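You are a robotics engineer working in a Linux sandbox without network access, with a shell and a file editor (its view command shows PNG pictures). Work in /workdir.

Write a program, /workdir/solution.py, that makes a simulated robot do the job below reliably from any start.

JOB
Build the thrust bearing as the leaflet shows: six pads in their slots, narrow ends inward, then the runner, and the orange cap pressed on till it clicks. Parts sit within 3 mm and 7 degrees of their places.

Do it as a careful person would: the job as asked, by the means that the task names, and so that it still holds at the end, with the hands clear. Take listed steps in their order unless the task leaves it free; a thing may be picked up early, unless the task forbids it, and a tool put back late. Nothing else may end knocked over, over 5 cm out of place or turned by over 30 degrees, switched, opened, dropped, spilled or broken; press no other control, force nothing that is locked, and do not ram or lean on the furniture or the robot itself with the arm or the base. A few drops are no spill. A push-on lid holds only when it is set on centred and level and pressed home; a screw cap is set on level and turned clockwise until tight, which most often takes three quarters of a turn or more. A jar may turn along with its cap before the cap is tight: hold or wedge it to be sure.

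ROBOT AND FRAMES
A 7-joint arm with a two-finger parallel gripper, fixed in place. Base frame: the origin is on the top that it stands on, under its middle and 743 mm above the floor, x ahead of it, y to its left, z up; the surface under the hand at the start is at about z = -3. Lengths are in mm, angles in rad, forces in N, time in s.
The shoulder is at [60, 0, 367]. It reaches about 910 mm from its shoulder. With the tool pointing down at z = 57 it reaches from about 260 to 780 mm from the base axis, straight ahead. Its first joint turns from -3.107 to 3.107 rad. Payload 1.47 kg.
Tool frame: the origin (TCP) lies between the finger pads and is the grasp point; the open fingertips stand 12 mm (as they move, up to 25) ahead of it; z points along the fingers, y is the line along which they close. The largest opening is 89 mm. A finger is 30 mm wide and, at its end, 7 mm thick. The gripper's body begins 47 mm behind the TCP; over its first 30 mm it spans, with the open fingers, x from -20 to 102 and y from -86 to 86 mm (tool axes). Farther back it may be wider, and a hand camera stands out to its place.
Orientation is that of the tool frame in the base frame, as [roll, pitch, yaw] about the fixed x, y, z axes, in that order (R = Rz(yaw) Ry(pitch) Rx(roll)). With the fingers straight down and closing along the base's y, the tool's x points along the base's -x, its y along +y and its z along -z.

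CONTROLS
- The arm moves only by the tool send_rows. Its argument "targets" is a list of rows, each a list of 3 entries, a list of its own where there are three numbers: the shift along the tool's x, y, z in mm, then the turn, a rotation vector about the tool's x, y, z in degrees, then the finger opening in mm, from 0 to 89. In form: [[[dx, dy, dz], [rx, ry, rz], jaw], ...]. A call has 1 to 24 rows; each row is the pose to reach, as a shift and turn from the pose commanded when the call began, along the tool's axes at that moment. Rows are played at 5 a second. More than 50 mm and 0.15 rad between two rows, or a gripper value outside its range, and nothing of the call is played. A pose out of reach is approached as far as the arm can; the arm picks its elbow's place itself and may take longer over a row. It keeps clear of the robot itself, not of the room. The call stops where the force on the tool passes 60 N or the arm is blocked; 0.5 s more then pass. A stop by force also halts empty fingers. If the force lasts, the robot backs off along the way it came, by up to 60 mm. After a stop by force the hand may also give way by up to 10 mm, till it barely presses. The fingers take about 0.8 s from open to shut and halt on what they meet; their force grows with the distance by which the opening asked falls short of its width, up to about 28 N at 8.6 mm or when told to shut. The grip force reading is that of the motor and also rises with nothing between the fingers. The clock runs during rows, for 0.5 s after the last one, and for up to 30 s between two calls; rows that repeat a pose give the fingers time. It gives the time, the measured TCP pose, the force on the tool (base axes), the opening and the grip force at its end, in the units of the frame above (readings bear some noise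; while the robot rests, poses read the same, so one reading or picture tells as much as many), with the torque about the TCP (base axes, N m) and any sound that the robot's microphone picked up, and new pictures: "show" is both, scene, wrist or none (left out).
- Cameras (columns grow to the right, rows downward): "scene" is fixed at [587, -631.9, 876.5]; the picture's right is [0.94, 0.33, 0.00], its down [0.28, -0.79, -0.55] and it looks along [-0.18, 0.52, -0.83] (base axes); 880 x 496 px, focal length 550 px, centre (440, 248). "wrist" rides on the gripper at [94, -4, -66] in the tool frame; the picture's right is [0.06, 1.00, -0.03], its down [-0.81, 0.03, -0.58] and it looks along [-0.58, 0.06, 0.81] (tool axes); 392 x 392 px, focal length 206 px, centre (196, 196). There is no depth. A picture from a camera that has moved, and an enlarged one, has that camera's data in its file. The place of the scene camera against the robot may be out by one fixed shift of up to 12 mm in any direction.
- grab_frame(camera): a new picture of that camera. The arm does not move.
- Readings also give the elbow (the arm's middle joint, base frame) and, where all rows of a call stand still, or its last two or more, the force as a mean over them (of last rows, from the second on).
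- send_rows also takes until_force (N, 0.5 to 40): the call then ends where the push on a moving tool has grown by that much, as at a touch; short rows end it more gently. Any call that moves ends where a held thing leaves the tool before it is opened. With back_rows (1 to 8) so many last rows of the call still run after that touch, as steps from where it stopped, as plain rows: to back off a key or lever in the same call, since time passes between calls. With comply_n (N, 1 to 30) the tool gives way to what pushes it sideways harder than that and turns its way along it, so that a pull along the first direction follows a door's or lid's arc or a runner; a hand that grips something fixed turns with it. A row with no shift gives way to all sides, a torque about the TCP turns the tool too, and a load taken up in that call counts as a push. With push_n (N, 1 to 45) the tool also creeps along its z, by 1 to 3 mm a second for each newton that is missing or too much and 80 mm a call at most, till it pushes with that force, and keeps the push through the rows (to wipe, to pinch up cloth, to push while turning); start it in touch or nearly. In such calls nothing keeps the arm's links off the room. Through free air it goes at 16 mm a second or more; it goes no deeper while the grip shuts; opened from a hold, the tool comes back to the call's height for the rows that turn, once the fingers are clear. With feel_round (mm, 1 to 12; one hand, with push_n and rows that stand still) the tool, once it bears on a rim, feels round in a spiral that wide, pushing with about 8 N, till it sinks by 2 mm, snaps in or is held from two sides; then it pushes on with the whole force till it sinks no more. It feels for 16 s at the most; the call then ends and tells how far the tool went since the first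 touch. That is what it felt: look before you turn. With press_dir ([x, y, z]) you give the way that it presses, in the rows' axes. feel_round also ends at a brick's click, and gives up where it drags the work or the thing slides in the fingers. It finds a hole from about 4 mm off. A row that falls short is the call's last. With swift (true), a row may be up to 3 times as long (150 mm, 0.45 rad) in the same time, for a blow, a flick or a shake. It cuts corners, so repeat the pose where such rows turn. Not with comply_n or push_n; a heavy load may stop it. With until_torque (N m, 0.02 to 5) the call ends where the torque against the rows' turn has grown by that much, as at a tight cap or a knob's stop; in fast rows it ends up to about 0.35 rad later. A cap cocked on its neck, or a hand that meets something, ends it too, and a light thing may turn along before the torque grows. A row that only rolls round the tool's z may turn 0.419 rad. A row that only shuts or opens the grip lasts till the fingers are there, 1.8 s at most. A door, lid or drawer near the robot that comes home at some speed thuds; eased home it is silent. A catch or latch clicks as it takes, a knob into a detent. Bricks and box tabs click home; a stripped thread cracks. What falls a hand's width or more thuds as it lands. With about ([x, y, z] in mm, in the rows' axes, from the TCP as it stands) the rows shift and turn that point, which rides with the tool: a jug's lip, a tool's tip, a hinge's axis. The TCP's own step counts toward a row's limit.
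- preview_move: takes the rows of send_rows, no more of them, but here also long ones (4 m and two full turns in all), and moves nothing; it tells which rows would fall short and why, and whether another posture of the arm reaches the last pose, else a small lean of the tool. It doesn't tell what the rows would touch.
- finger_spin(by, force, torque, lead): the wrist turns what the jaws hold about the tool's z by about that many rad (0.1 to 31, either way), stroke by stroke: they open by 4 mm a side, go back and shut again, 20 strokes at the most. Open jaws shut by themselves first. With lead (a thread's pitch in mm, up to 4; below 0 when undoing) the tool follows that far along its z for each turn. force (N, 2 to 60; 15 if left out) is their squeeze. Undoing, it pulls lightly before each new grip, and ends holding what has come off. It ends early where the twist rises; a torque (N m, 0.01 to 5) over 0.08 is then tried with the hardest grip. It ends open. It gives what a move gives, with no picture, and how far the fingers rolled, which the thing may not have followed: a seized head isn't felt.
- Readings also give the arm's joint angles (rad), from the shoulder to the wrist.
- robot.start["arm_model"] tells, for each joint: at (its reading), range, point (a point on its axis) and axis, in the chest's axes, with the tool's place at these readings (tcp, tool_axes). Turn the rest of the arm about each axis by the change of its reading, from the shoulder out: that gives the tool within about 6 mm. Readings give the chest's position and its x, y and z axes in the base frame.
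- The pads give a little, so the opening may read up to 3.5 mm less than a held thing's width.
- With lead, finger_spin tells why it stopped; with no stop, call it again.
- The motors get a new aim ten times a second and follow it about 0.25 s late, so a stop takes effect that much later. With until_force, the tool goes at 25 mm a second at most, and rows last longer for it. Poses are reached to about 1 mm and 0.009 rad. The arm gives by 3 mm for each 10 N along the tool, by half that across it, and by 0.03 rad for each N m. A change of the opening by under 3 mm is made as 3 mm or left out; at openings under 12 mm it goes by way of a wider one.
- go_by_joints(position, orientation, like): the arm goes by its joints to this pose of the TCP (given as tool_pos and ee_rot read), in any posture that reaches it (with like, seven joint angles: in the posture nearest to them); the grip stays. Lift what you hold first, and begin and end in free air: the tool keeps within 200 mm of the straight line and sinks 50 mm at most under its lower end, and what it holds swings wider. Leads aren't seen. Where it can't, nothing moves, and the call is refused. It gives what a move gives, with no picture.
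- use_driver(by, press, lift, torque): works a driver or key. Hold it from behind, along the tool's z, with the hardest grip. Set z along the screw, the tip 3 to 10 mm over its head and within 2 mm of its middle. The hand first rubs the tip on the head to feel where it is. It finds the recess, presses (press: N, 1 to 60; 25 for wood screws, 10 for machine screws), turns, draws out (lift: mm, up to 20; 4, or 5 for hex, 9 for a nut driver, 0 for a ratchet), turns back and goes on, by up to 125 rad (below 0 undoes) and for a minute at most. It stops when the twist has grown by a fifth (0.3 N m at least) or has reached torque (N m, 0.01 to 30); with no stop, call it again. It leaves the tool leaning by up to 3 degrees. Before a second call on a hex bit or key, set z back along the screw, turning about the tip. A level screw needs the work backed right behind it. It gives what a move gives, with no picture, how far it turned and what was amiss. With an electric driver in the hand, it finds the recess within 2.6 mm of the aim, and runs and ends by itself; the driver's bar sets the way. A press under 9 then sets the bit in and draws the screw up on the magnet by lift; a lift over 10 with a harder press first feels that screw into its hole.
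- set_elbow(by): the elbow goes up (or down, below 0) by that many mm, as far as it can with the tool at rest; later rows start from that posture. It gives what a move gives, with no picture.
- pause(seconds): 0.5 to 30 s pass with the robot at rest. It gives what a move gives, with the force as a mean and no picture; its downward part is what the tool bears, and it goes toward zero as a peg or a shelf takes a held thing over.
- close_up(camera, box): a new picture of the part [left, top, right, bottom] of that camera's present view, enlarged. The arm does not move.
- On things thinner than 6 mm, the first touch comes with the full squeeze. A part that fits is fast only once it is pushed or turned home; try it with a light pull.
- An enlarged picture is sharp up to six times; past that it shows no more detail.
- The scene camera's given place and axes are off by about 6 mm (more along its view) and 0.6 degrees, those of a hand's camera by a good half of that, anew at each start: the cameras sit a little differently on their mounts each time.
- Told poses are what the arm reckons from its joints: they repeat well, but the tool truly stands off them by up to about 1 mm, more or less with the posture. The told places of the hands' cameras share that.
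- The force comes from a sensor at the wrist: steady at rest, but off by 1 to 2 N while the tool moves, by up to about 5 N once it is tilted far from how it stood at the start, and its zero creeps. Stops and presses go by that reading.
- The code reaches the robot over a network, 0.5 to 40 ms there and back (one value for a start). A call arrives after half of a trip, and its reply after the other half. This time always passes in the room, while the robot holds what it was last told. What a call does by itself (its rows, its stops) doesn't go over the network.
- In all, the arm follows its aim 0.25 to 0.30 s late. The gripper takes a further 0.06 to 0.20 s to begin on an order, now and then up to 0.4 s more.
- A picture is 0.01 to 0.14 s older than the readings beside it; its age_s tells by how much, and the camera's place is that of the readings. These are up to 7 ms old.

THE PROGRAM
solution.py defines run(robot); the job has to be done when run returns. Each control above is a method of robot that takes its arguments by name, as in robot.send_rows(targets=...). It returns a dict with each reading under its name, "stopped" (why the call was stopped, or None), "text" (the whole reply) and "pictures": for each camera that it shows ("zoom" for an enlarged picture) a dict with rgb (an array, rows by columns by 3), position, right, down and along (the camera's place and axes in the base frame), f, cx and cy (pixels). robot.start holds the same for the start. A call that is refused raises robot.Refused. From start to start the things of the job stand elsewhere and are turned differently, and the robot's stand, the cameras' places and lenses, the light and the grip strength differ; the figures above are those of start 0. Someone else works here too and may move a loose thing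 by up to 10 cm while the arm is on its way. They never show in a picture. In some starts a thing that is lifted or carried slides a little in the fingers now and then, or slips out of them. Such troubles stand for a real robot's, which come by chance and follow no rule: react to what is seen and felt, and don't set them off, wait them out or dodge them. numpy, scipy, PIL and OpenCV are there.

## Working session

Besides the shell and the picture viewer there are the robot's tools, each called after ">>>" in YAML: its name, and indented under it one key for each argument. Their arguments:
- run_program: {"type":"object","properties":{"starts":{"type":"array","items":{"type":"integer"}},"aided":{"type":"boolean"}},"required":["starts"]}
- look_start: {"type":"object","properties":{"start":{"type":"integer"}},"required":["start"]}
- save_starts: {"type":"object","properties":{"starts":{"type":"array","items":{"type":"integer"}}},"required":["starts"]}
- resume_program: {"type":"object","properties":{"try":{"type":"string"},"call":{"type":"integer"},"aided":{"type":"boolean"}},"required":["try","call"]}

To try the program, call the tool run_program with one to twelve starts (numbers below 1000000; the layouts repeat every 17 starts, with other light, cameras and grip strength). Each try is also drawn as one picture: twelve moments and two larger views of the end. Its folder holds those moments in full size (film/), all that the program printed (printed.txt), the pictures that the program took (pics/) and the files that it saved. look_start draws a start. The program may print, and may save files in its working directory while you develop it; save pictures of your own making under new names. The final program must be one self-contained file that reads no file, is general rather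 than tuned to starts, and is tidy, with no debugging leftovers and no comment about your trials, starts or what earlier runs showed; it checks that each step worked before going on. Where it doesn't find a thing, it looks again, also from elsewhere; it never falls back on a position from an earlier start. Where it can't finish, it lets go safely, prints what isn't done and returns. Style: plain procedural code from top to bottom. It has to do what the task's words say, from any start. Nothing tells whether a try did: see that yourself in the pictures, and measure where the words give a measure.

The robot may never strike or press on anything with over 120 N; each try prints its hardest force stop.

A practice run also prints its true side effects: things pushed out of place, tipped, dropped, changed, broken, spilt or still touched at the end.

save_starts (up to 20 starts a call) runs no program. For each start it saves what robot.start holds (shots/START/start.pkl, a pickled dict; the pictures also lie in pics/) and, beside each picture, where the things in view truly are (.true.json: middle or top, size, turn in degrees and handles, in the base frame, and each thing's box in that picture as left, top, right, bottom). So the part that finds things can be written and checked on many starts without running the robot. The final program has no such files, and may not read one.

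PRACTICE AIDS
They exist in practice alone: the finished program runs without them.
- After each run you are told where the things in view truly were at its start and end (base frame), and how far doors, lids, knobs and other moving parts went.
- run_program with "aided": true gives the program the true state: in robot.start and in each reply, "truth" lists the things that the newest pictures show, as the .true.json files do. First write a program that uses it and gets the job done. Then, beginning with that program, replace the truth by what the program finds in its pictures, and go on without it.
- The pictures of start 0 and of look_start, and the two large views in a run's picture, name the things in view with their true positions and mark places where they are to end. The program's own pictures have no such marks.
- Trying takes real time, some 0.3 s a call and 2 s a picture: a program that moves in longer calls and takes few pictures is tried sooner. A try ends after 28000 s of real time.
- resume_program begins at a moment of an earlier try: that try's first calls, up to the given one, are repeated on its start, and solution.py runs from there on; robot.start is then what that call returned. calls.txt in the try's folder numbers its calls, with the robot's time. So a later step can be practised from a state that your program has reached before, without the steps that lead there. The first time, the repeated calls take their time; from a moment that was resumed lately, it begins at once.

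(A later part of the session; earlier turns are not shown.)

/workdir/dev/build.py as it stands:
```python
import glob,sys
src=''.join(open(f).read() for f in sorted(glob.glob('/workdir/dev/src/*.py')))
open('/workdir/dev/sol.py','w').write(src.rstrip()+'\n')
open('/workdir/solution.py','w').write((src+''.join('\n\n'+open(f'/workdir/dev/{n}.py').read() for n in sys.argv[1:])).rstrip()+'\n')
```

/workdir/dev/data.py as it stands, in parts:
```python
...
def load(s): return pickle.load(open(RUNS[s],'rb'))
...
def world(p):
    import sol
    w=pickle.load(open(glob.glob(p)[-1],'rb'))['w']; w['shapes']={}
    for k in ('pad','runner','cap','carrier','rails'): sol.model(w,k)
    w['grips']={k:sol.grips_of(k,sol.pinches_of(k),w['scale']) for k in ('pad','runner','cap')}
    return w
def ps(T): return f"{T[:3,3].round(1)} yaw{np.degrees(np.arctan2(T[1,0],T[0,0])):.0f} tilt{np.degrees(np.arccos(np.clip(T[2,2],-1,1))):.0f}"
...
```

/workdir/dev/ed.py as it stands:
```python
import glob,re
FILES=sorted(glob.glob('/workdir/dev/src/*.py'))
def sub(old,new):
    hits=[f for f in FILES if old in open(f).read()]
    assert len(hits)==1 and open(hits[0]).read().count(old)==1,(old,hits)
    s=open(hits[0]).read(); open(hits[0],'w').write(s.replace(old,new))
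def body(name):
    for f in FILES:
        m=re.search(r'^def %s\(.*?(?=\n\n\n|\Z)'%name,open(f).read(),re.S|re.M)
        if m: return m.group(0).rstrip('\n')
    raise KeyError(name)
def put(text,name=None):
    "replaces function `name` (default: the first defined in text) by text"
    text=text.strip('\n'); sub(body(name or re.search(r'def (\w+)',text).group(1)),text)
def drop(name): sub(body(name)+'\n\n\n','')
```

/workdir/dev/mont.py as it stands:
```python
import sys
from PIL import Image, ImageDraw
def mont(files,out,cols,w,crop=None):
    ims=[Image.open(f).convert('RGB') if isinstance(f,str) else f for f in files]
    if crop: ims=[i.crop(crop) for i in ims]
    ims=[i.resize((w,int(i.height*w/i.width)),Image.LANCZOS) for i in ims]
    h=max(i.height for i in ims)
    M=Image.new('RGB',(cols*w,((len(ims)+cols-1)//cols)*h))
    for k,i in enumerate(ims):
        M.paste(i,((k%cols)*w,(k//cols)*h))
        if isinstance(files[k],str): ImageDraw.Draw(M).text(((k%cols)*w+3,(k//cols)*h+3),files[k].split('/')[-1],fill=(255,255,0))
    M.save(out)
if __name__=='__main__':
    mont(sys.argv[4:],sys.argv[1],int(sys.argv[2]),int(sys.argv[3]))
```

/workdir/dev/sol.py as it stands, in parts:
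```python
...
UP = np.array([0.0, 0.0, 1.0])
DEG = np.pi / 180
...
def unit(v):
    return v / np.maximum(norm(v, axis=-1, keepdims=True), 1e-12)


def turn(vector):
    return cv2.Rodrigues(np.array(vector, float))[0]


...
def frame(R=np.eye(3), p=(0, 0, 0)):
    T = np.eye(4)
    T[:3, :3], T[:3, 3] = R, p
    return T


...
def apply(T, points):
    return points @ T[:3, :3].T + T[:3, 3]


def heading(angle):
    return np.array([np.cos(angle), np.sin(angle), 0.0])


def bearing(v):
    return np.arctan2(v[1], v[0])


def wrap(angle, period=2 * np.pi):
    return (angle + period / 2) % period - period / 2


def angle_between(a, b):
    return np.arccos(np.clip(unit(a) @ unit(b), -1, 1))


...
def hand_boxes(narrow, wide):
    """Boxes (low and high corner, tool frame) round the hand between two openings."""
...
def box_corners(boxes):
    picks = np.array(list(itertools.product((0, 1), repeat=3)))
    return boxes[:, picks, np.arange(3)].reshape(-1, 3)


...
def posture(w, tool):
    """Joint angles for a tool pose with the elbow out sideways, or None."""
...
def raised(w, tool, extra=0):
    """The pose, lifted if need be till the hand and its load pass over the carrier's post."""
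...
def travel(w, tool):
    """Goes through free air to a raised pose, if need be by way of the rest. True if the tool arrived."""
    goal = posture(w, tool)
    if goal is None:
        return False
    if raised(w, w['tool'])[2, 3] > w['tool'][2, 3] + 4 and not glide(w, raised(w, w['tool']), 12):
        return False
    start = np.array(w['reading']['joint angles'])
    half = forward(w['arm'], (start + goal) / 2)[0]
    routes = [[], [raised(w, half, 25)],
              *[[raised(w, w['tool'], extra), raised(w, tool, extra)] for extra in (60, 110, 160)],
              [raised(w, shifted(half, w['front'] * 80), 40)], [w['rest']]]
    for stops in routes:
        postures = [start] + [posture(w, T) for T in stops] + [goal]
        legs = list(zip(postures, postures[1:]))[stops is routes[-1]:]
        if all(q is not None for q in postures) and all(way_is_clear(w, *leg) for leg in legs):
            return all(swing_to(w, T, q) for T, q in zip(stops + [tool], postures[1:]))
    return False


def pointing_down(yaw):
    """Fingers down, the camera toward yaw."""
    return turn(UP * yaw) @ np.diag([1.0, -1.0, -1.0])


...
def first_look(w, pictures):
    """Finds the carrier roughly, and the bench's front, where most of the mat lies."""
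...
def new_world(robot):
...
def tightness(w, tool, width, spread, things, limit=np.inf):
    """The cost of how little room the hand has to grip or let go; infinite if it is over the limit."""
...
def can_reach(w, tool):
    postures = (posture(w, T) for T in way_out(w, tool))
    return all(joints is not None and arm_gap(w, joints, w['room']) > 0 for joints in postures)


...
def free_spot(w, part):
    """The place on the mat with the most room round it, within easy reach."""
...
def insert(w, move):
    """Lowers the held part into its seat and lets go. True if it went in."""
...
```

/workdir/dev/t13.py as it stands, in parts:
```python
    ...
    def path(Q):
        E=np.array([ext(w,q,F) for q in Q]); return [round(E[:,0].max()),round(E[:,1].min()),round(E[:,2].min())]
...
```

```bash
cd /workdir && export OMP_NUM_THREADS=1 OPENBLAS_NUM_THREADS=1 && head -c 500 shots/1000/pics/000_scene.true.json; cat > dev/t14.py <<'E'
import sys; sys.path.insert(0,'/workdir/dev')
from data import *
import sol; from sol import *
import types,os,json,collections
def truth(s):
    T=[]
    for c in ('scene','wrist'):
        j=json.load(open(f'shots/{s}/pics/000_{c}.true.json')); j=j['things'] if isinstance(j,dict) else j
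        for t in j:
            if not any(t['name']==o['name'] and t.get('middle')==o.get('middle') for o in T): T.append(t)
    return T
if __name__=='__main__':
  stands=collections.defaultdict(list); rows=[]
  for s in sorted(map(int,os.listdir('shots')),key=lambda s:(s%17,s)):
    st=pickle.load(open(f'shots/{s}/start.pkl','rb')); T=truth(s); get=lambda n:[np.array(t['middle']) for t in T if n in t['name']]
    w=new_world(types.SimpleNamespace(start=st)); ok=first_look(w,st['pictures'])
    c,l=get('carrier'),get('leaflet')
    if not ok or not c: print(s,'found',ok,'truth',c); continue
    stands[(s%17,*c[0][:2].astype(int).tolist())].append(s)
    e=norm((c[0]-w['carrier'][:3,3])[:2]); sd=np.sign(np.cross(c[0]-w['shoulder'],c[0]-l[0])[2]) if l else w['side']
    m=np.cross(unit((w['carrier'][:3,3]-w['shoulder'])*[1,1,0]),w['front'])[2]*sd
    far=max(norm((p-w['shoulder'])[:2]) for n in ('thrust pad','carbon','keeper') for p in get(n))
    rows.append([s,e,100*m,far,norm((w['tool'][:3,3]-w['shoulder'])[:2]),w['tool'][2,3],angle_between(w['tool'][:3,2],-UP)/DEG,w['side']*wrap(bearing(w['tool'][:3,3]-w['shoulder'])-bearing(c[0]-w['shoulder']))/DEG,abs(st['joint angles'][2])*10])
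    if e>60 or m<0.5: print(s,'err',round(e),'side',round(m,2))
  R=np.array(rows).round().astype(int); print(R.min(0),R.max(0)); print({k:(len(v),v[-1]) for k,v in stands.items()})
  print(R[np.argsort(R[:,7])[:6]]); print(R[np.argsort(-R[:,3])[:5]]); r=R[R[:,7]<15]; print(r[np.argsort(-r[:,8])[:5]])
E
python3 dev/t14.py
```

```text
{"time_s": 0.0, "things": [{"name": "pad carrier", "centre": [479.0, -199.0, 33.0], "size": [128.0, 128.0, 84.0], "yaw": 172.0, "tilt": 0, "foot_top_z": [-10.0, 75.0], "box": [367, 230, 446, 298]}, {"name": "thrust pad", "centre": [776.0, -114.0, 4.0], "size": [27.0, 40.0, 22.0], "yaw": -180.0, "tilt": 90, "foot_top_z": [-10.0, 17.0], "box": [306, 426, 337, 451]}, {"name": "thrust pad", "centre": [734.0, -210.0, 12.0], "size": [27.0, 40.0, 22.0], "yaw": 14.0, "tilt": 0, "foot_top_z": [1.0, 23.0]Traceback (most recent call last):
  File "/workdir/dev/t14.py", line 17, in <module>
    c,l=get('carrier'),get('leaflet')
        ~~~^^^^^^^^^^^
  File "/workdir/dev/t14.py", line 15, in <lambda>
    st=pickle.load(open(f'shots/{s}/start.pkl','rb')); T=truth(s); get=lambda n:[np.array(t['middle']) for t in T if n in t['name']]
                                                                                          ~^^^^^^^^^^
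KeyError: 'middle'
```

```bash
cd /workdir && export OMP_NUM_THREADS=1 OPENBLAS_NUM_THREADS=1 && sed -i "s/'middle'/'centre'/g" dev/t14.py && python3 dev/t14.py
```

```text
[  0   1  53 632 261 219   0 -59   0] [1099   60   98  810  497  380    0   55   20]
{(0, 438, -165): (10, 1088), (1, 461, -267): (12, 1089), (2, 452, 227): (10, 1090), (3, 518, -59): (8, 1091), (3, 518, -60): (2, 1023), (4, 355, -410): (6, 1092), (4, 529, 245): (4, 1058), (5, 514, -218): (10, 1093), (6, 382, -339): (9, 1094), (7, 525, -39): (9, 1095), (8, 417, -188): (9, 1096), (9, 484, -295): (9, 1097), (10, 500, 140): (9, 1098), (11, 435, -57): (9, 1099), (12, 446, 259): (8, 1083), (13, 227, -436): (8, 1084), (14, 479, -199): (9, 1085), (15, 515, -202): (9, 1086), (16, 503, 192): (9, 1087)}
[[1064   38   65  702  339  317    0  -59    2]
 [1099   24   76  632  279  288    0  -59    1]
 [1054    9   85  655  269  327    0  -58    2]
 [1003   30   75  655  341  251    0  -58    3]
 [  27   13   61  702  370  293    0  -56    3]
 [1014   34   78  632  347  224    0  -54    7]]
[[  47    9   95  810  365  248    0  -11    1]
 [1050    5   94  809  440  239    0  -23    0]
 [1033   15   95  791  314  335    0  -20    1]
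 [1016    8   97  790  487  313    0    3    0]
 [1067   12   94  789  371  219    0  -29    1]]
[[1072   19   80  704  404  278    0  -49   19]
 [1071   21   87  655  449  316    0  -19   18]
 [1004   17   89  704  404  268    0  -45   18]
 [  28   34   86  632  414  259    0  -19   18]
 [1058    9   74  708  473  251    0    8   14]]
```

```bash
cd /workdir && export OMP_NUM_THREADS=1 OPENBLAS_NUM_THREADS=1 && cat > /tmp/e5.py <<'E'
import sys; sys.path.insert(0,'/workdir/dev')
from ed import *
sub("""    routes = [[], [raised(w, half, 25)],
              *[[raised(w, w['tool'], extra), raised(w, tool, extra)] for extra in (60, 110, 160)],
""","""    lifts = [(60, 60), (110, 110), (0, 110), (110, 0), (160, 160), (40, 160), (160, 40)]
    routes = [[], [raised(w, half, 25)], *[[raised(w, w['tool'], a), raised(w, tool, b)] for a, b in lifts],
""")
E
python3 /tmp/e5.py; python3 dev/build.py; python3 dev/lint.py; cat > dev/t10.py <<'E'
import sys; sys.path.insert(0,'/workdir/dev')
from data import *
import sol
from sol import *
import collections
sol.swing_to=lambda *a:True
for dump in ('023_start116/d*_plan.pkl','023_start115/d*_plan.pkl','023_start121/d*_plan.pkl'):
    w=world('/workdir/runs/'+dump); g=np.random.default_rng(0)
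    w['reading']['gripper_width']=42
    w['held']=dict(kind='pad',grip=inv(w['grips']['pad']['tool'][0]),width=42)
    spot=free_spot(w,None)
    def rnd(at,lo):
        while 1:
            R=turn(heading(g.uniform(0,6.28))*g.uniform(lo,65)*DEG)@pointing_down(g.uniform(0,6.28))
            T=frame(R,(at if at is not None else apply(w['mat'],np.r_[g.uniform(-1,1,2)*w['mat half'],0]))+25*UP)
            if apply(T,box_corners(hand_boxes(42,46)))[:,2].min()>w['floor'] and np.isfinite(tightness(w,T,42,4,np.zeros((1,4)))) and can_reach(w,T): return raised(w,T)
    C=collections.Counter()
    for k in range(150):
        A=rnd(None,0); B=rnd(spot if k%2 else w['carrier'][:3,3]+42*heading(g.uniform(0,6.28)),10)
        start,goal=posture(w,A),posture(w,B)
        if start is None or goal is None: C['nopost']+=1; continue
        w['tool']=A; w['reading']['joint angles']=start
        r=travel(w,B); C[r]+=1
        if not r: print(ps(A),'->',ps(B),(goal-start).round(1))
    print(C)
E
python3 dev/t10.py
```

```text
unused: []
long lines: []
Counter({True: 148, 'nopost': 2})
Counter({True: 150})
Counter({True: 150})
```

```bash
cd /workdir && python3 dev/build.py dbg; python3 dev/lint.py; cp -r dev/src dev/src_bak_028
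```

```text
unused: ['empties']
unused local _ident {'r'}
unused local _twin {'b'}
long lines: []
```

>>> run_program:
  starts: [119,120,1064,1072,1003,1014,1004,1050,1058,1054,1071,1099]

```text
start 119: the program ran to its end; ended at 1147 s after 691 calls; force stops 0; side effects: none; picture: runs/033_start119/film.png
truly, at the start (base frame, mm): pad carrier middle [438.0, -165.0, 43.0], turned -48.0 degrees; thrust pad middle [230.0, -21.0, 20.0], turned 57.0 degrees; thrust pad middle [282.0, 82.0, 20.0], turned -28.0 degrees; thrust pad middle [368.0, 120.0, 20.0], turned 53.0 degrees; thrust pad middle [335.0, -25.0, 20.0], turned -95.0 degrees; thrust pad middle [431.0, 226.0, 12.0], turned -149.0 degrees; thrust pad middle [392.0, 18.0, 19.0], turned -98.0 degrees; carbon runner middle [666.0, -237.0, 24.0], turned -110.0 degrees; orange keeper cap middle [569.0, -412.0, 5.0], turned 135.0 degrees; pad board middle [332.0, 15.0, 7.0], turned -43.0 degrees; valve strainer middle [473.0, 347.0, 36.0], turned -31.0 degrees; thrust bearing leaflet middle [710.0, 2.0, 129.0], turned -49.0 degrees
truly, at the end (base frame, mm): pad carrier middle [438.0, -165.0, 43.0], turned -48.0 degrees; thrust pad middle [452.0, -124.0, 29.0], turned 72.0 degrees; thrust pad middle [409.0, -133.0, 29.0], turned 132.0 degrees; thrust pad middle [424.0, -206.0, 29.0], turned -108.0 degrees; thrust pad middle [396.0, -174.0, 29.0], turned -168.0 degrees; thrust pad middle [467.0, -198.0, 29.0], turned -49.0 degrees; carbon runner middle [438.0, -165.0, 59.0], turned -108.0 degrees; orange keeper cap middle [438.0, -165.0, 86.0], turned 143.0 degrees; runner board middle [602.0, -271.0, 2.0], turned -38.0 degrees
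The bearing is built.
done 8 surveyx2 layx4 noplanx2 rescuex1 refitx1 pickx1

start 120: the program ran to its end; ended at 1004 s after 645 calls; force stops 0; side effects: none; picture: runs/033_start120/film.png
truly, at the start (base frame, mm): pad carrier middle [461.0, -267.0, 33.0], turned -55.0 degrees; thrust pad middle [474.0, -380.0, 12.0], turned 57.0 degrees; thrust pad middle [334.0, 4.0, 2.0], turned 52.0 degrees; thrust pad middle [610.0, -401.0, 12.0], turned 93.0 degrees; thrust pad middle [511.0, -473.0, 12.0], turned 148.0 degrees; thrust pad middle [595.0, -457.0, 13.0], turned -68.0 degrees; thrust pad middle [314.0, -58.0, 13.0], turned -133.0 degrees; carbon runner middle [428.0, -130.0, 18.0], turned -147.0 degrees; orange keeper cap middle [295.0, -92.0, 10.0], turned 98.0 degrees; valve strainer middle [495.0, 169.0, 31.0], turned -46.0 degrees; runner board middle [382.0, -107.0, -3.0], turned -47.0 degrees
truly, at the end (base frame, mm): pad carrier middle [461.0, -267.0, 33.0], turned -55.0 degrees; thrust pad middle [484.0, -299.0, 21.0], turned -55.0 degrees; thrust pad middle [439.0, -236.0, 21.0], turned 126.0 degrees; thrust pad middle [445.0, -302.0, 21.0], turned -115.0 degrees; thrust pad middle [423.0, -270.0, 21.0], turned -175.0 degrees; carbon runner middle [462.0, -267.0, 47.0], turned -153.0 degrees; orange keeper cap middle [461.0, -267.0, 71.0], turned 96.0 degrees; runner board middle [382.0, -107.0, -3.0], turned -47.0 degrees; pad board middle [581.0, -420.0, 1.0], turned -68.0 degrees
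The bearing is built.
done 8 surveyx3 refitx1 pickx1 layx2 slipx1 travelx1 heldx1 lowerx1 noplanx2 rescuex1

start 1064: the program ran to its end; ended at 649 s after 416 calls; force stops 0; side effects: none; picture: runs/033_start1064/film.png
truly, at the start (base frame, mm): pad carrier middle [500.0, 140.0, 40.0], turned -10.0 degrees; thrust pad middle [252.0, 97.0, 18.0], turned -12.0 degrees; thrust pad middle [295.0, 188.0, 19.0], turned -12.0 degrees; thrust pad middle [301.0, 287.0, 18.0], turned -97.0 degrees; thrust pad middle [236.0, 231.0, 7.0], turned 7.0 degrees; thrust pad middle [378.0, 171.0, 19.0], turned -12.0 degrees; thrust pad middle [355.0, 225.0, 18.0], turned -8.0 degrees; carbon runner middle [744.0, 158.0, 23.0], turned 51.0 degrees; orange keeper cap middle [625.0, 81.0, 14.0], turned -104.0 degrees; valve strainer middle [199.0, 543.0, 36.0], turned -7.0 degrees; pad board middle [337.0, 180.0, 6.0], turned -12.0 degrees; thrust bearing leaflet middle [480.0, 428.0, 128.0], turned -13.0 degrees
truly, at the end (base frame, mm): pad carrier middle [500.0, 140.0, 40.0], turned -10.0 degrees; thrust pad middle [474.0, 108.0, 27.0], turned -130.0 degrees; thrust pad middle [541.0, 133.0, 27.0], turned -10.0 degrees; thrust pad middle [515.0, 101.0, 27.0], turned -70.0 degrees; thrust pad middle [487.0, 179.0, 27.0], turned 110.0 degrees; thrust pad middle [460.0, 148.0, 27.0], turned 170.0 degrees; thrust pad middle [527.0, 172.0, 27.0], turned 49.0 degrees; carbon runner middle [501.0, 140.0, 55.0], turned 50.0 degrees; orange keeper cap middle [500.0, 140.0, 81.0], turned -77.0 degrees; runner board middle [697.0, 125.0, 1.0], turned -9.0 degrees; pad board middle [337.0, 180.0, 6.0], turned -12.0 degrees
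The bearing is built.
done 8 surveyx1 layx1

start 1072: the program ran to its end; ended at 577 s after 384 calls; force stops 0; side effects: none; picture: runs/033_start1072/film.png
truly, at the start (base frame, mm): pad carrier middle [461.0, -267.0, 33.0], turned -55.0 degrees; thrust pad middle [474.0, -380.0, 12.0], turned 57.0 degrees; thrust pad middle [343.0, -5.0, 2.0], turned 56.0 degrees; thrust pad middle [610.0, -401.0, 12.0], turned 93.0 degrees; thrust pad middle [511.0, -473.0, 12.0], turned 148.0 degrees; thrust pad middle [595.0, -457.0, 13.0], turned -68.0 degrees; thrust pad middle [314.0, -58.0, 13.0], turned -133.0 degrees; carbon runner middle [428.0, -130.0, 18.0], turned -147.0 degrees; orange keeper cap middle [295.0, -92.0, 10.0], turned 98.0 degrees; valve strainer middle [495.0, 169.0, 31.0], turned -46.0 degrees; runner board middle [382.0, -107.0, -3.0], turned -47.0 degrees; thrust bearing leaflet middle [698.0, -135.0, 125.0], turned -58.0 degrees
truly, at the end (base frame, mm): pad carrier middle [461.0, -267.0, 33.0], turned -55.0 degrees; thrust pad middle [478.0, -232.0, 21.0], turned 65.0 degrees; thrust pad middle [484.0, -298.0, 21.0], turned -55.0 degrees; thrust pad middle [500.0, -264.0, 21.0], turned 5.0 degrees; thrust pad middle [440.0, -235.0, 21.0], turned 125.0 degrees; thrust pad middle [445.0, -301.0, 21.0], turned -115.0 degrees; thrust pad middle [423.0, -270.0, 21.0], turned -176.0 degrees; carbon runner middle [462.0, -266.0, 47.0], turned -144.0 degrees; orange keeper cap middle [461.0, -267.0, 71.0], turned 103.0 degrees; runner board middle [382.0, -107.0, -3.0], turned -47.0 degrees; pad board middle [581.0, -420.0, 1.0], turned -68.0 degrees
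The bearing is built.
done 8 surveyx1

start 1003: the program ran to its end; ended at 832 s after 512 calls; force stops 0; side effects: none; picture: runs/033_start1003/film.png
truly, at the start (base frame, mm): pad carrier middle [438.0, -165.0, 43.0], turned -48.0 degrees; thrust pad middle [229.0, -21.0, 20.0], turned 57.0 degrees; thrust pad middle [282.0, 83.0, 20.0], turned -28.0 degrees; thrust pad middle [368.0, 120.0, 20.0], turned 53.0 degrees; thrust pad middle [335.0, -25.0, 20.0], turned -95.0 degrees; thrust pad middle [494.0, 4.0, 9.0], turned 144.0 degrees; thrust pad middle [386.0, 28.0, 19.0], turned -36.0 degrees; carbon runner middle [666.0, -237.0, 24.0], turned -110.0 degrees; orange keeper cap middle [569.0, -412.0, 5.0], turned 135.0 degrees; valve strainer middle [473.0, 347.0, 36.0], turned -31.0 degrees; pad board middle [332.0, 16.0, 7.0], turned -43.0 degrees; thrust bearing leaflet middle [710.0, 2.0, 129.0], turned -49.0 degrees
truly, at the end (base frame, mm): pad carrier middle [438.0, -165.0, 43.0], turned -48.0 degrees; thrust pad middle [409.0, -133.0, 29.0], turned 131.0 degrees; thrust pad middle [424.0, -206.0, 29.0], turned -108.0 degrees; thrust pad middle [396.0, -174.0, 29.0], turned -168.0 degrees; thrust pad middle [467.0, -198.0, 29.0], turned -48.0 degrees; carbon runner middle [438.0, -165.0, 59.0], turned -119.0 degrees; orange keeper cap middle [438.0, -165.0, 86.0], turned 144.0 degrees; runner board middle [602.0, -271.0, 2.0], turned -38.0 degrees
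The bearing is built.
done 8 surveyx1 lowerx4 layx1

start 1014: the program ran to its end; ended at 691 s after 425 calls; force stops 0; side effects: none; picture: runs/033_start1014/film.png
truly, at the start (base frame, mm): pad carrier middle [435.0, -57.0, 39.0], turned -25.0 degrees; thrust pad middle [226.0, -27.0, 9.0], turned -77.0 degrees; thrust pad middle [273.0, 44.0, 18.0], turned -171.0 degrees; thrust pad middle [330.0, 84.0, 18.0], turned -159.0 degrees; thrust pad middle [357.0, 165.0, 8.0], turned -29.0 degrees; thrust pad middle [334.0, 39.0, 19.0], turned 138.0 degrees; thrust pad middle [448.0, 72.0, 9.0], turned -115.0 degrees; carbon runner middle [648.0, -127.0, 24.0], turned -117.0 degrees; orange keeper cap middle [630.0, -273.0, 5.0], turned 35.0 degrees; valve strainer middle [429.0, 346.0, 35.0], turned 8.0 degrees; pad board middle [304.0, 65.0, 7.0], turned -42.0 degrees; thrust bearing leaflet middle [686.0, 99.0, 130.0], turned -39.0 degrees
truly, at the end (base frame, mm): pad carrier middle [435.0, -57.0, 39.0], turned -25.0 degrees; thrust pad middle [471.0, -73.0, 27.0], turned -25.0 degrees; thrust pad middle [468.0, -34.0, 27.0], turned 34.0 degrees; thrust pad middle [439.0, -95.0, 27.0], turned -85.0 degrees; thrust pad middle [404.0, -79.0, 27.0], turned -145.0 degrees; carbon runner middle [436.0, -56.0, 53.0], turned -131.0 degrees; orange keeper cap middle [435.0, -57.0, 78.0], turned 41.0 degrees; runner board middle [584.0, -158.0, 3.0], turned -40.0 degrees; pad board middle [304.0, 65.0, 7.0], turned -42.0 degrees
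The bearing is built.
done 8 surveyx1 layx1

start 1004: the program ran to its end; ended at 596 s after 386 calls; force stops 0; side effects: none; picture: runs/033_start1004/film.png
truly, at the start (base frame, mm): pad carrier middle [461.0, -267.0, 33.0], turned -55.0 degrees; thrust pad middle [474.0, -380.0, 12.0], turned 57.0 degrees; thrust pad middle [343.0, -5.0, 2.0], turned 61.0 degrees; thrust pad middle [610.0, -401.0, 12.0], turned 93.0 degrees; thrust pad middle [511.0, -473.0, 12.0], turned 148.0 degrees; thrust pad middle [595.0, -457.0, 13.0], turned -68.0 degrees; thrust pad middle [314.0, -58.0, 13.0], turned -133.0 degrees; carbon runner middle [428.0, -130.0, 18.0], turned -147.0 degrees; orange keeper cap middle [295.0, -92.0, 10.0], turned 98.0 degrees; valve strainer middle [495.0, 169.0, 31.0], turned -46.0 degrees; runner board middle [382.0, -107.0, -3.0], turned -47.0 degrees; thrust bearing leaflet middle [698.0, -135.0, 125.0], turned -58.0 degrees
truly, at the end (base frame, mm): pad carrier middle [461.0, -267.0, 33.0], turned -55.0 degrees; thrust pad middle [484.0, -299.0, 21.0], turned -55.0 degrees; thrust pad middle [440.0, -235.0, 21.0], turned 125.0 degrees; thrust pad middle [445.0, -302.0, 21.0], turned -115.0 degrees; thrust pad middle [423.0, -270.0, 21.0], turned -176.0 degrees; carbon runner middle [462.0, -267.0, 47.0], turned -144.0 degrees; orange keeper cap middle [461.0, -267.0, 71.0], turned 94.0 degrees; runner board middle [382.0, -106.0, -3.0], turned -47.0 degrees; pad board middle [581.0, -420.0, 1.0], turned -68.0 degrees
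The bearing is built.
done 8 surveyx1

start 1050: the program ran to its end; ended at 917 s after 544 calls; force stops 0; side effects: none; picture: runs/033_start1050/film.png
truly, at the start (base frame, mm): pad carrier middle [227.0, -436.0, 34.0], turned 40.0 degrees; thrust pad middle [460.0, -534.0, 3.0], turned -103.0 degrees; thrust pad middle [373.0, -627.0, 14.0], turned 151.0 degrees; thrust pad middle [395.0, -737.0, 3.0], turned 18.0 degrees; thrust pad middle [327.0, -570.0, 13.0], turned 109.0 degrees; thrust pad middle [303.0, -588.0, 14.0], turned 153.0 degrees; thrust pad middle [302.0, -679.0, 13.0], turned 118.0 degrees; carbon runner middle [20.0, -384.0, 18.0], turned -37.0 degrees; orange keeper cap middle [99.0, -259.0, 10.0], turned 100.0 degrees; runner board middle [65.0, -333.0, -3.0], turned 145.0 degrees; thrust bearing leaflet middle [37.0, -713.0, 125.0], turned 139.0 degrees; blue work shorts middle [-183.0, -288.0, 26.0], its own corners (two of the hem, then the upper outer ends) [[-144.0, -258.0, -7.0], [-239.0, -187.0, -7.0], [-318.0, -264.0, -4.0], [-219.0, -378.0, -5.0]], the middle of its top edge [-255.0, -257.0, -7.0], 18% lying open; pad board middle [339.0, -608.0, 2.0], turned 151.0 degrees
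truly, at the end (base frame, mm): pad carrier middle [227.0, -436.0, 34.0], turned 40.0 degrees; thrust pad middle [233.0, -475.0, 21.0], turned -80.0 degrees; thrust pad middle [190.0, -422.0, 21.0], turned 160.0 degrees; thrust pad middle [264.0, -450.0, 21.0], turned -21.0 degrees; thrust pad middle [220.0, -397.0, 21.0], turned 100.0 degrees; thrust pad middle [257.0, -410.0, 21.0], turned 39.0 degrees; carbon runner middle [227.0, -436.0, 48.0], turned -37.0 degrees; orange keeper cap middle [227.0, -436.0, 73.0], turned 108.0 degrees
The bearing is built.
done 8 surveyx1 lowerx1 layx3

start 1058: the program ran to its end; ended at 892 s after 566 calls; force stops 0; side effects: none; picture: runs/033_start1058/film.png
truly, at the start (base frame, mm): pad carrier middle [529.0, 245.0, 33.0], turned -81.0 degrees; thrust pad middle [244.0, 195.0, 13.0], turned -163.0 degrees; thrust pad middle [274.0, 236.0, 13.0], turned -150.0 degrees; thrust pad middle [296.0, 332.0, 13.0], turned 102.0 degrees; thrust pad middle [385.0, 185.0, 13.0], turned 131.0 degrees; thrust pad middle [373.0, 217.0, 14.0], turned -19.0 degrees; thrust pad middle [419.0, 259.0, 13.0], turned -32.0 degrees; carbon runner middle [733.0, 218.0, 19.0], turned -8.0 degrees; orange keeper cap middle [668.0, 86.0, 11.0], turned 174.0 degrees; pad board middle [336.0, 229.0, 2.0], turned -19.0 degrees; runner board middle [742.0, 157.0, -2.0], turned -13.0 degrees; thrust bearing leaflet middle [618.0, 449.0, 125.0], turned -9.0 degrees
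truly, at the end (base frame, mm): pad carrier middle [529.0, 245.0, 33.0], turned -81.0 degrees; thrust pad middle [494.0, 259.0, 21.0], turned 159.0 degrees; thrust pad middle [500.0, 222.0, 21.0], turned -141.0 degrees; thrust pad middle [559.0, 270.0, 21.0], turned 39.0 degrees; thrust pad middle [565.0, 232.0, 21.0], turned -20.0 degrees; thrust pad middle [536.0, 208.0, 21.0], turned -81.0 degrees; carbon runner middle [530.0, 246.0, 47.0], turned -6.0 degrees; orange keeper cap middle [529.0, 245.0, 71.0], turned 161.0 degrees; runner board middle [742.0, 158.0, -2.0], turned -13.0 degrees; pad board middle [336.0, 229.0, 2.0], turned -19.0 degrees
The bearing is built.
done 8 surveyx2 layx3 slipx1

start 1054: the program ran to its end; ended at 896 s after 551 calls; force stops 0; side effects: none; picture: runs/033_start1054/film.png
truly, at the start (base frame, mm): pad carrier middle [438.0, -165.0, 43.0], turned -48.0 degrees; thrust pad middle [230.0, -21.0, 20.0], turned 58.0 degrees; thrust pad middle [282.0, 83.0, 20.0], turned -27.0 degrees; thrust pad middle [368.0, 120.0, 20.0], turned 53.0 degrees; thrust pad middle [335.0, -25.0, 20.0], turned -95.0 degrees; thrust pad middle [430.0, 10.0, 20.0], turned 169.0 degrees; thrust pad middle [378.0, 29.0, 19.0], turned 0.0 degrees; carbon runner middle [666.0, -237.0, 24.0], turned -110.0 degrees; orange keeper cap middle [569.0, -412.0, 5.0], turned 135.0 degrees; pad board middle [333.0, 16.0, 7.0], turned -43.0 degrees; valve strainer middle [473.0, 348.0, 36.0], turned -31.0 degrees
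truly, at the end (base frame, mm): pad carrier middle [438.0, -165.0, 43.0], turned -48.0 degrees; thrust pad middle [467.0, -198.0, 29.0], turned -48.0 degrees; thrust pad middle [425.0, -207.0, 29.0], turned -108.0 degrees; thrust pad middle [396.0, -174.0, 29.0], turned -168.0 degrees; carbon runner middle [439.0, -165.0, 59.0], turned -109.0 degrees; orange keeper cap middle [438.0, -165.0, 86.0], turned 151.0 degrees; runner board middle [602.0, -271.0, 2.0], turned -38.0 degrees
The bearing is built.
done 8 surveyx2 layx3 slipx1 travelx1 heldx1 lowerx1

start 1071: the program ran to its end; ended at 949 s after 621 calls; force stops 0; side effects: none; picture: runs/033_start1071/film.png
truly, at the start (base frame, mm): pad carrier middle [438.0, -165.0, 43.0], turned -48.0 degrees; thrust pad middle [230.0, -21.0, 20.0], turned 58.0 degrees; thrust pad middle [282.0, 83.0, 20.0], turned -27.0 degrees; thrust pad middle [368.0, 120.0, 20.0], turned 53.0 degrees; thrust pad middle [335.0, -25.0, 20.0], turned -95.0 degrees; thrust pad middle [473.0, 41.0, 12.0], turned -74.0 degrees; thrust pad middle [369.0, 19.0, 20.0], turned -15.0 degrees; carbon runner middle [666.0, -237.0, 24.0], turned -110.0 degrees; orange keeper cap middle [569.0, -412.0, 5.0], turned 135.0 degrees; thrust bearing leaflet middle [710.0, 2.0, 129.0], turned -49.0 degrees; pad board middle [333.0, 16.0, 7.0], turned -43.0 degrees; runner board middle [602.0, -271.0, 2.0], turned -38.0 degrees
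truly, at the end (base frame, mm): pad carrier middle [438.0, -165.0, 43.0], turned -48.0 degrees; thrust pad middle [452.0, -124.0, 29.0], turned 72.0 degrees; thrust pad middle [409.0, -133.0, 29.0], turned 132.0 degrees; thrust pad middle [481.0, -157.0, 29.0], turned 11.0 degrees; thrust pad middle [425.0, -207.0, 29.0], turned -109.0 degrees; thrust pad middle [467.0, -198.0, 29.0], turned -48.0 degrees; carbon runner middle [438.0, -166.0, 59.0], turned -108.0 degrees; orange keeper cap middle [438.0, -165.0, 86.0], turned 157.0 degrees; runner board middle [602.0, -271.0, 2.0], turned -38.0 degrees
The bearing is built.
done 8 surveyx2 lowerx3 layx4 travelx1 pickx1

start 1099: the program ran to its end; ended at 1062 s after 636 calls; force stops 0; side effects: none; picture: runs/033_start1099/film.png
truly, at the start (base frame, mm): pad carrier middle [435.0, -57.0, 39.0], turned -25.0 degrees; thrust pad middle [226.0, -27.0, 9.0], turned -77.0 degrees; thrust pad middle [273.0, 44.0, 18.0], turned -171.0 degrees; thrust pad middle [330.0, 84.0, 18.0], turned -159.0 degrees; thrust pad middle [351.0, 168.0, 8.0], turned -33.0 degrees; thrust pad middle [334.0, 39.0, 19.0], turned 138.0 degrees; thrust pad middle [448.0, 72.0, 9.0], turned -115.0 degrees; carbon runner middle [648.0, -127.0, 24.0], turned -117.0 degrees; orange keeper cap middle [630.0, -273.0, 5.0], turned 35.0 degrees; pad board middle [304.0, 65.0, 7.0], turned -42.0 degrees; valve strainer middle [429.0, 346.0, 35.0], turned 8.0 degrees
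truly, at the end (base frame, mm): pad carrier middle [496.0, -26.0, 39.0], turned -26.0 degrees; thrust pad middle [531.0, -43.0, 27.0], turned -26.0 degrees; thrust pad middle [499.0, -65.0, 27.0], turned -86.0 degrees; thrust pad middle [461.0, -9.0, 27.0], turned 154.0 degrees; thrust pad middle [464.0, -48.0, 27.0], turned -146.0 degrees; carbon runner middle [496.0, -26.0, 53.0], turned -123.0 degrees; orange keeper cap middle [496.0, -26.0, 78.0], turned 29.0 degrees; runner board middle [584.0, -158.0, 3.0], turned -40.0 degrees; pad board middle [304.0, 65.0, 7.0], turned -42.0 degrees
The bearing is built.
done 8 calx1 surveyx3 layx3 slipx2 travelx2 heldx2 lowerx2 noplanx2 rescuex1
```

```bash
cd /workdir && ls && ls dev dev/src && wc -l dev/src/*.py && cat dev/lg.sh && ls -d */ | head -50
```

```text
dev
pics
runs
shots
solution.py
start0
dev:
build.py
col.py
col1.py
data.py
dbg.py
drop.py
ed.py
fit0.py
geo.py
kin.py
lg.sh
lib0.py
lint.py
m1.py
m2.py
m3.py
mats.pkl
mont.py
mos.py
probe.py
sol.py
src
src_bak_019
src_bak_028
stats.py
t1.py
t10.py
t11.py
t12.py
t13.py
t14.py
t2.py
t3.py
t4.py
t5.py
t6.py
t7.py
t8.py
t9.py
x1.npy

dev/src:
10_head.py
20_shapes.py
30_vision.py
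40_arm.py
50_start.py
60_survey.py
70_plan.py
80_handle.py
90_run.py
  111 dev/src/10_head.py
  172 dev/src/20_shapes.py
  285 dev/src/30_vision.py
  220 dev/src/40_arm.py
  167 dev/src/50_start.py
  274 dev/src/60_survey.py
  232 dev/src/70_plan.py
  220 dev/src/80_handle.py
  101 dev/src/90_run.py
 1782 total
#!/bin/bash
# condensed log between two call numbers: drops the routine lines
awk -F'[][ ]' -v a=${2:-0} -v b=${3:-99999} '$2>=a && $2<=b' runs/$1/log.txt | grep -vE '\]  (refit True|held True 0\.[789]|carrier True 0\.[6789]|seat True pad|pick True)' | sed -E 's/ +/ /g; s/\[ /[/g; s/ [0-9]+s\]/]/' | cut -c1-${4:-150}
dev/
pics/
runs/
shots/
start0/
```

```bash
cd /workdir && bash dev/lg.sh 033_start1099 0 80
```

```text
[12] spot_carrier [440.0 -60.0 23.4]
[36] calibrate False [0.0 0.0 0.0] [424.0 -36.0 23.4] yaw0 tilt0 1.0
[39] spot_carrier [500.0 -28.0 23.4]
[63] views [0.74, 0.76, 0.71, 0.75, 0.67, 0.77, 0.73, 0.68]
[63] calibrate True [1.0 -2.6 0.1] [495.6 -26.6 24.0] yaw34 tilt0 0.941
```

```bash
cd /workdir && ls runs | tail -15 && ls runs/033_start1099 | head -30 && head -45 runs/033_start1099/calls.txt | cut -c1-200
```

```text
025_start119
026_start120
027_start120
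033_start1003
033_start1004
033_start1014
033_start1050
033_start1054
033_start1058
033_start1064
033_start1071
033_start1072
033_start1099
033_start119
033_start120
calls.txt
d097_map.pkl
d298_plan.pkl
d352_map.pkl
d370_plan.pkl
d400_plan.pkl
d462_map.pkl
d480_plan.pkl
film
film.png
log.txt
o115_loc650.jpg
o124_loc618.jpg
o156_loc226.jpg
o156_loc270.jpg
o156_loc328.jpg
o156_loc332.jpg
o156_loc350.jpg
o156_loc448.jpg
o173_held.jpg
o174_car.jpg
o176_held.jpg
o177_car.jpg
o183_car.jpg
o200_held.jpg
o201_car.jpg
o203_held.jpg
o204_car.jpg
o210_car.jpg
o228_held.jpg
1 2.2 s send_rows
2 4.6 s send_rows
3 6.9 s send_rows
4 9.3 s send_rows
5 12.4 s send_rows
6 15.7 s go_by_joints
7 16.7 s pause
8 19.8 s go_by_joints
9 20.8 s pause
10 26.6 s go_by_joints
11 27.6 s pause
12 27.6 s grab_frame
13 34.4 s go_by_joints
14 35.4 s pause
15 35.4 s close_up
16 36.9 s go_by_joints
17 37.9 s pause
18 38.0 s close_up
19 43.5 s go_by_joints
20 44.5 s pause
21 44.5 s close_up
22 46.5 s go_by_joints
23 47.5 s pause
24 47.6 s close_up
25 50.7 s go_by_joints
26 51.7 s pause
27 51.7 s close_up
28 54.7 s go_by_joints
29 55.7 s pause
30 55.8 s close_up
31 57.3 s go_by_joints
32 58.3 s pause
33 58.4 s close_up
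34 63.8 s go_by_joints
35 64.8 s pause
36 64.8 s close_up
37 65.8 s go_by_joints
38 66.8 s pause
39 66.9 s grab_frame
40 73.7 s go_by_joints
41 74.7 s pause
42 74.7 s close_up
43 76.2 s go_by_joints
44 77.2 s pause
45 77.2 s close_up
```

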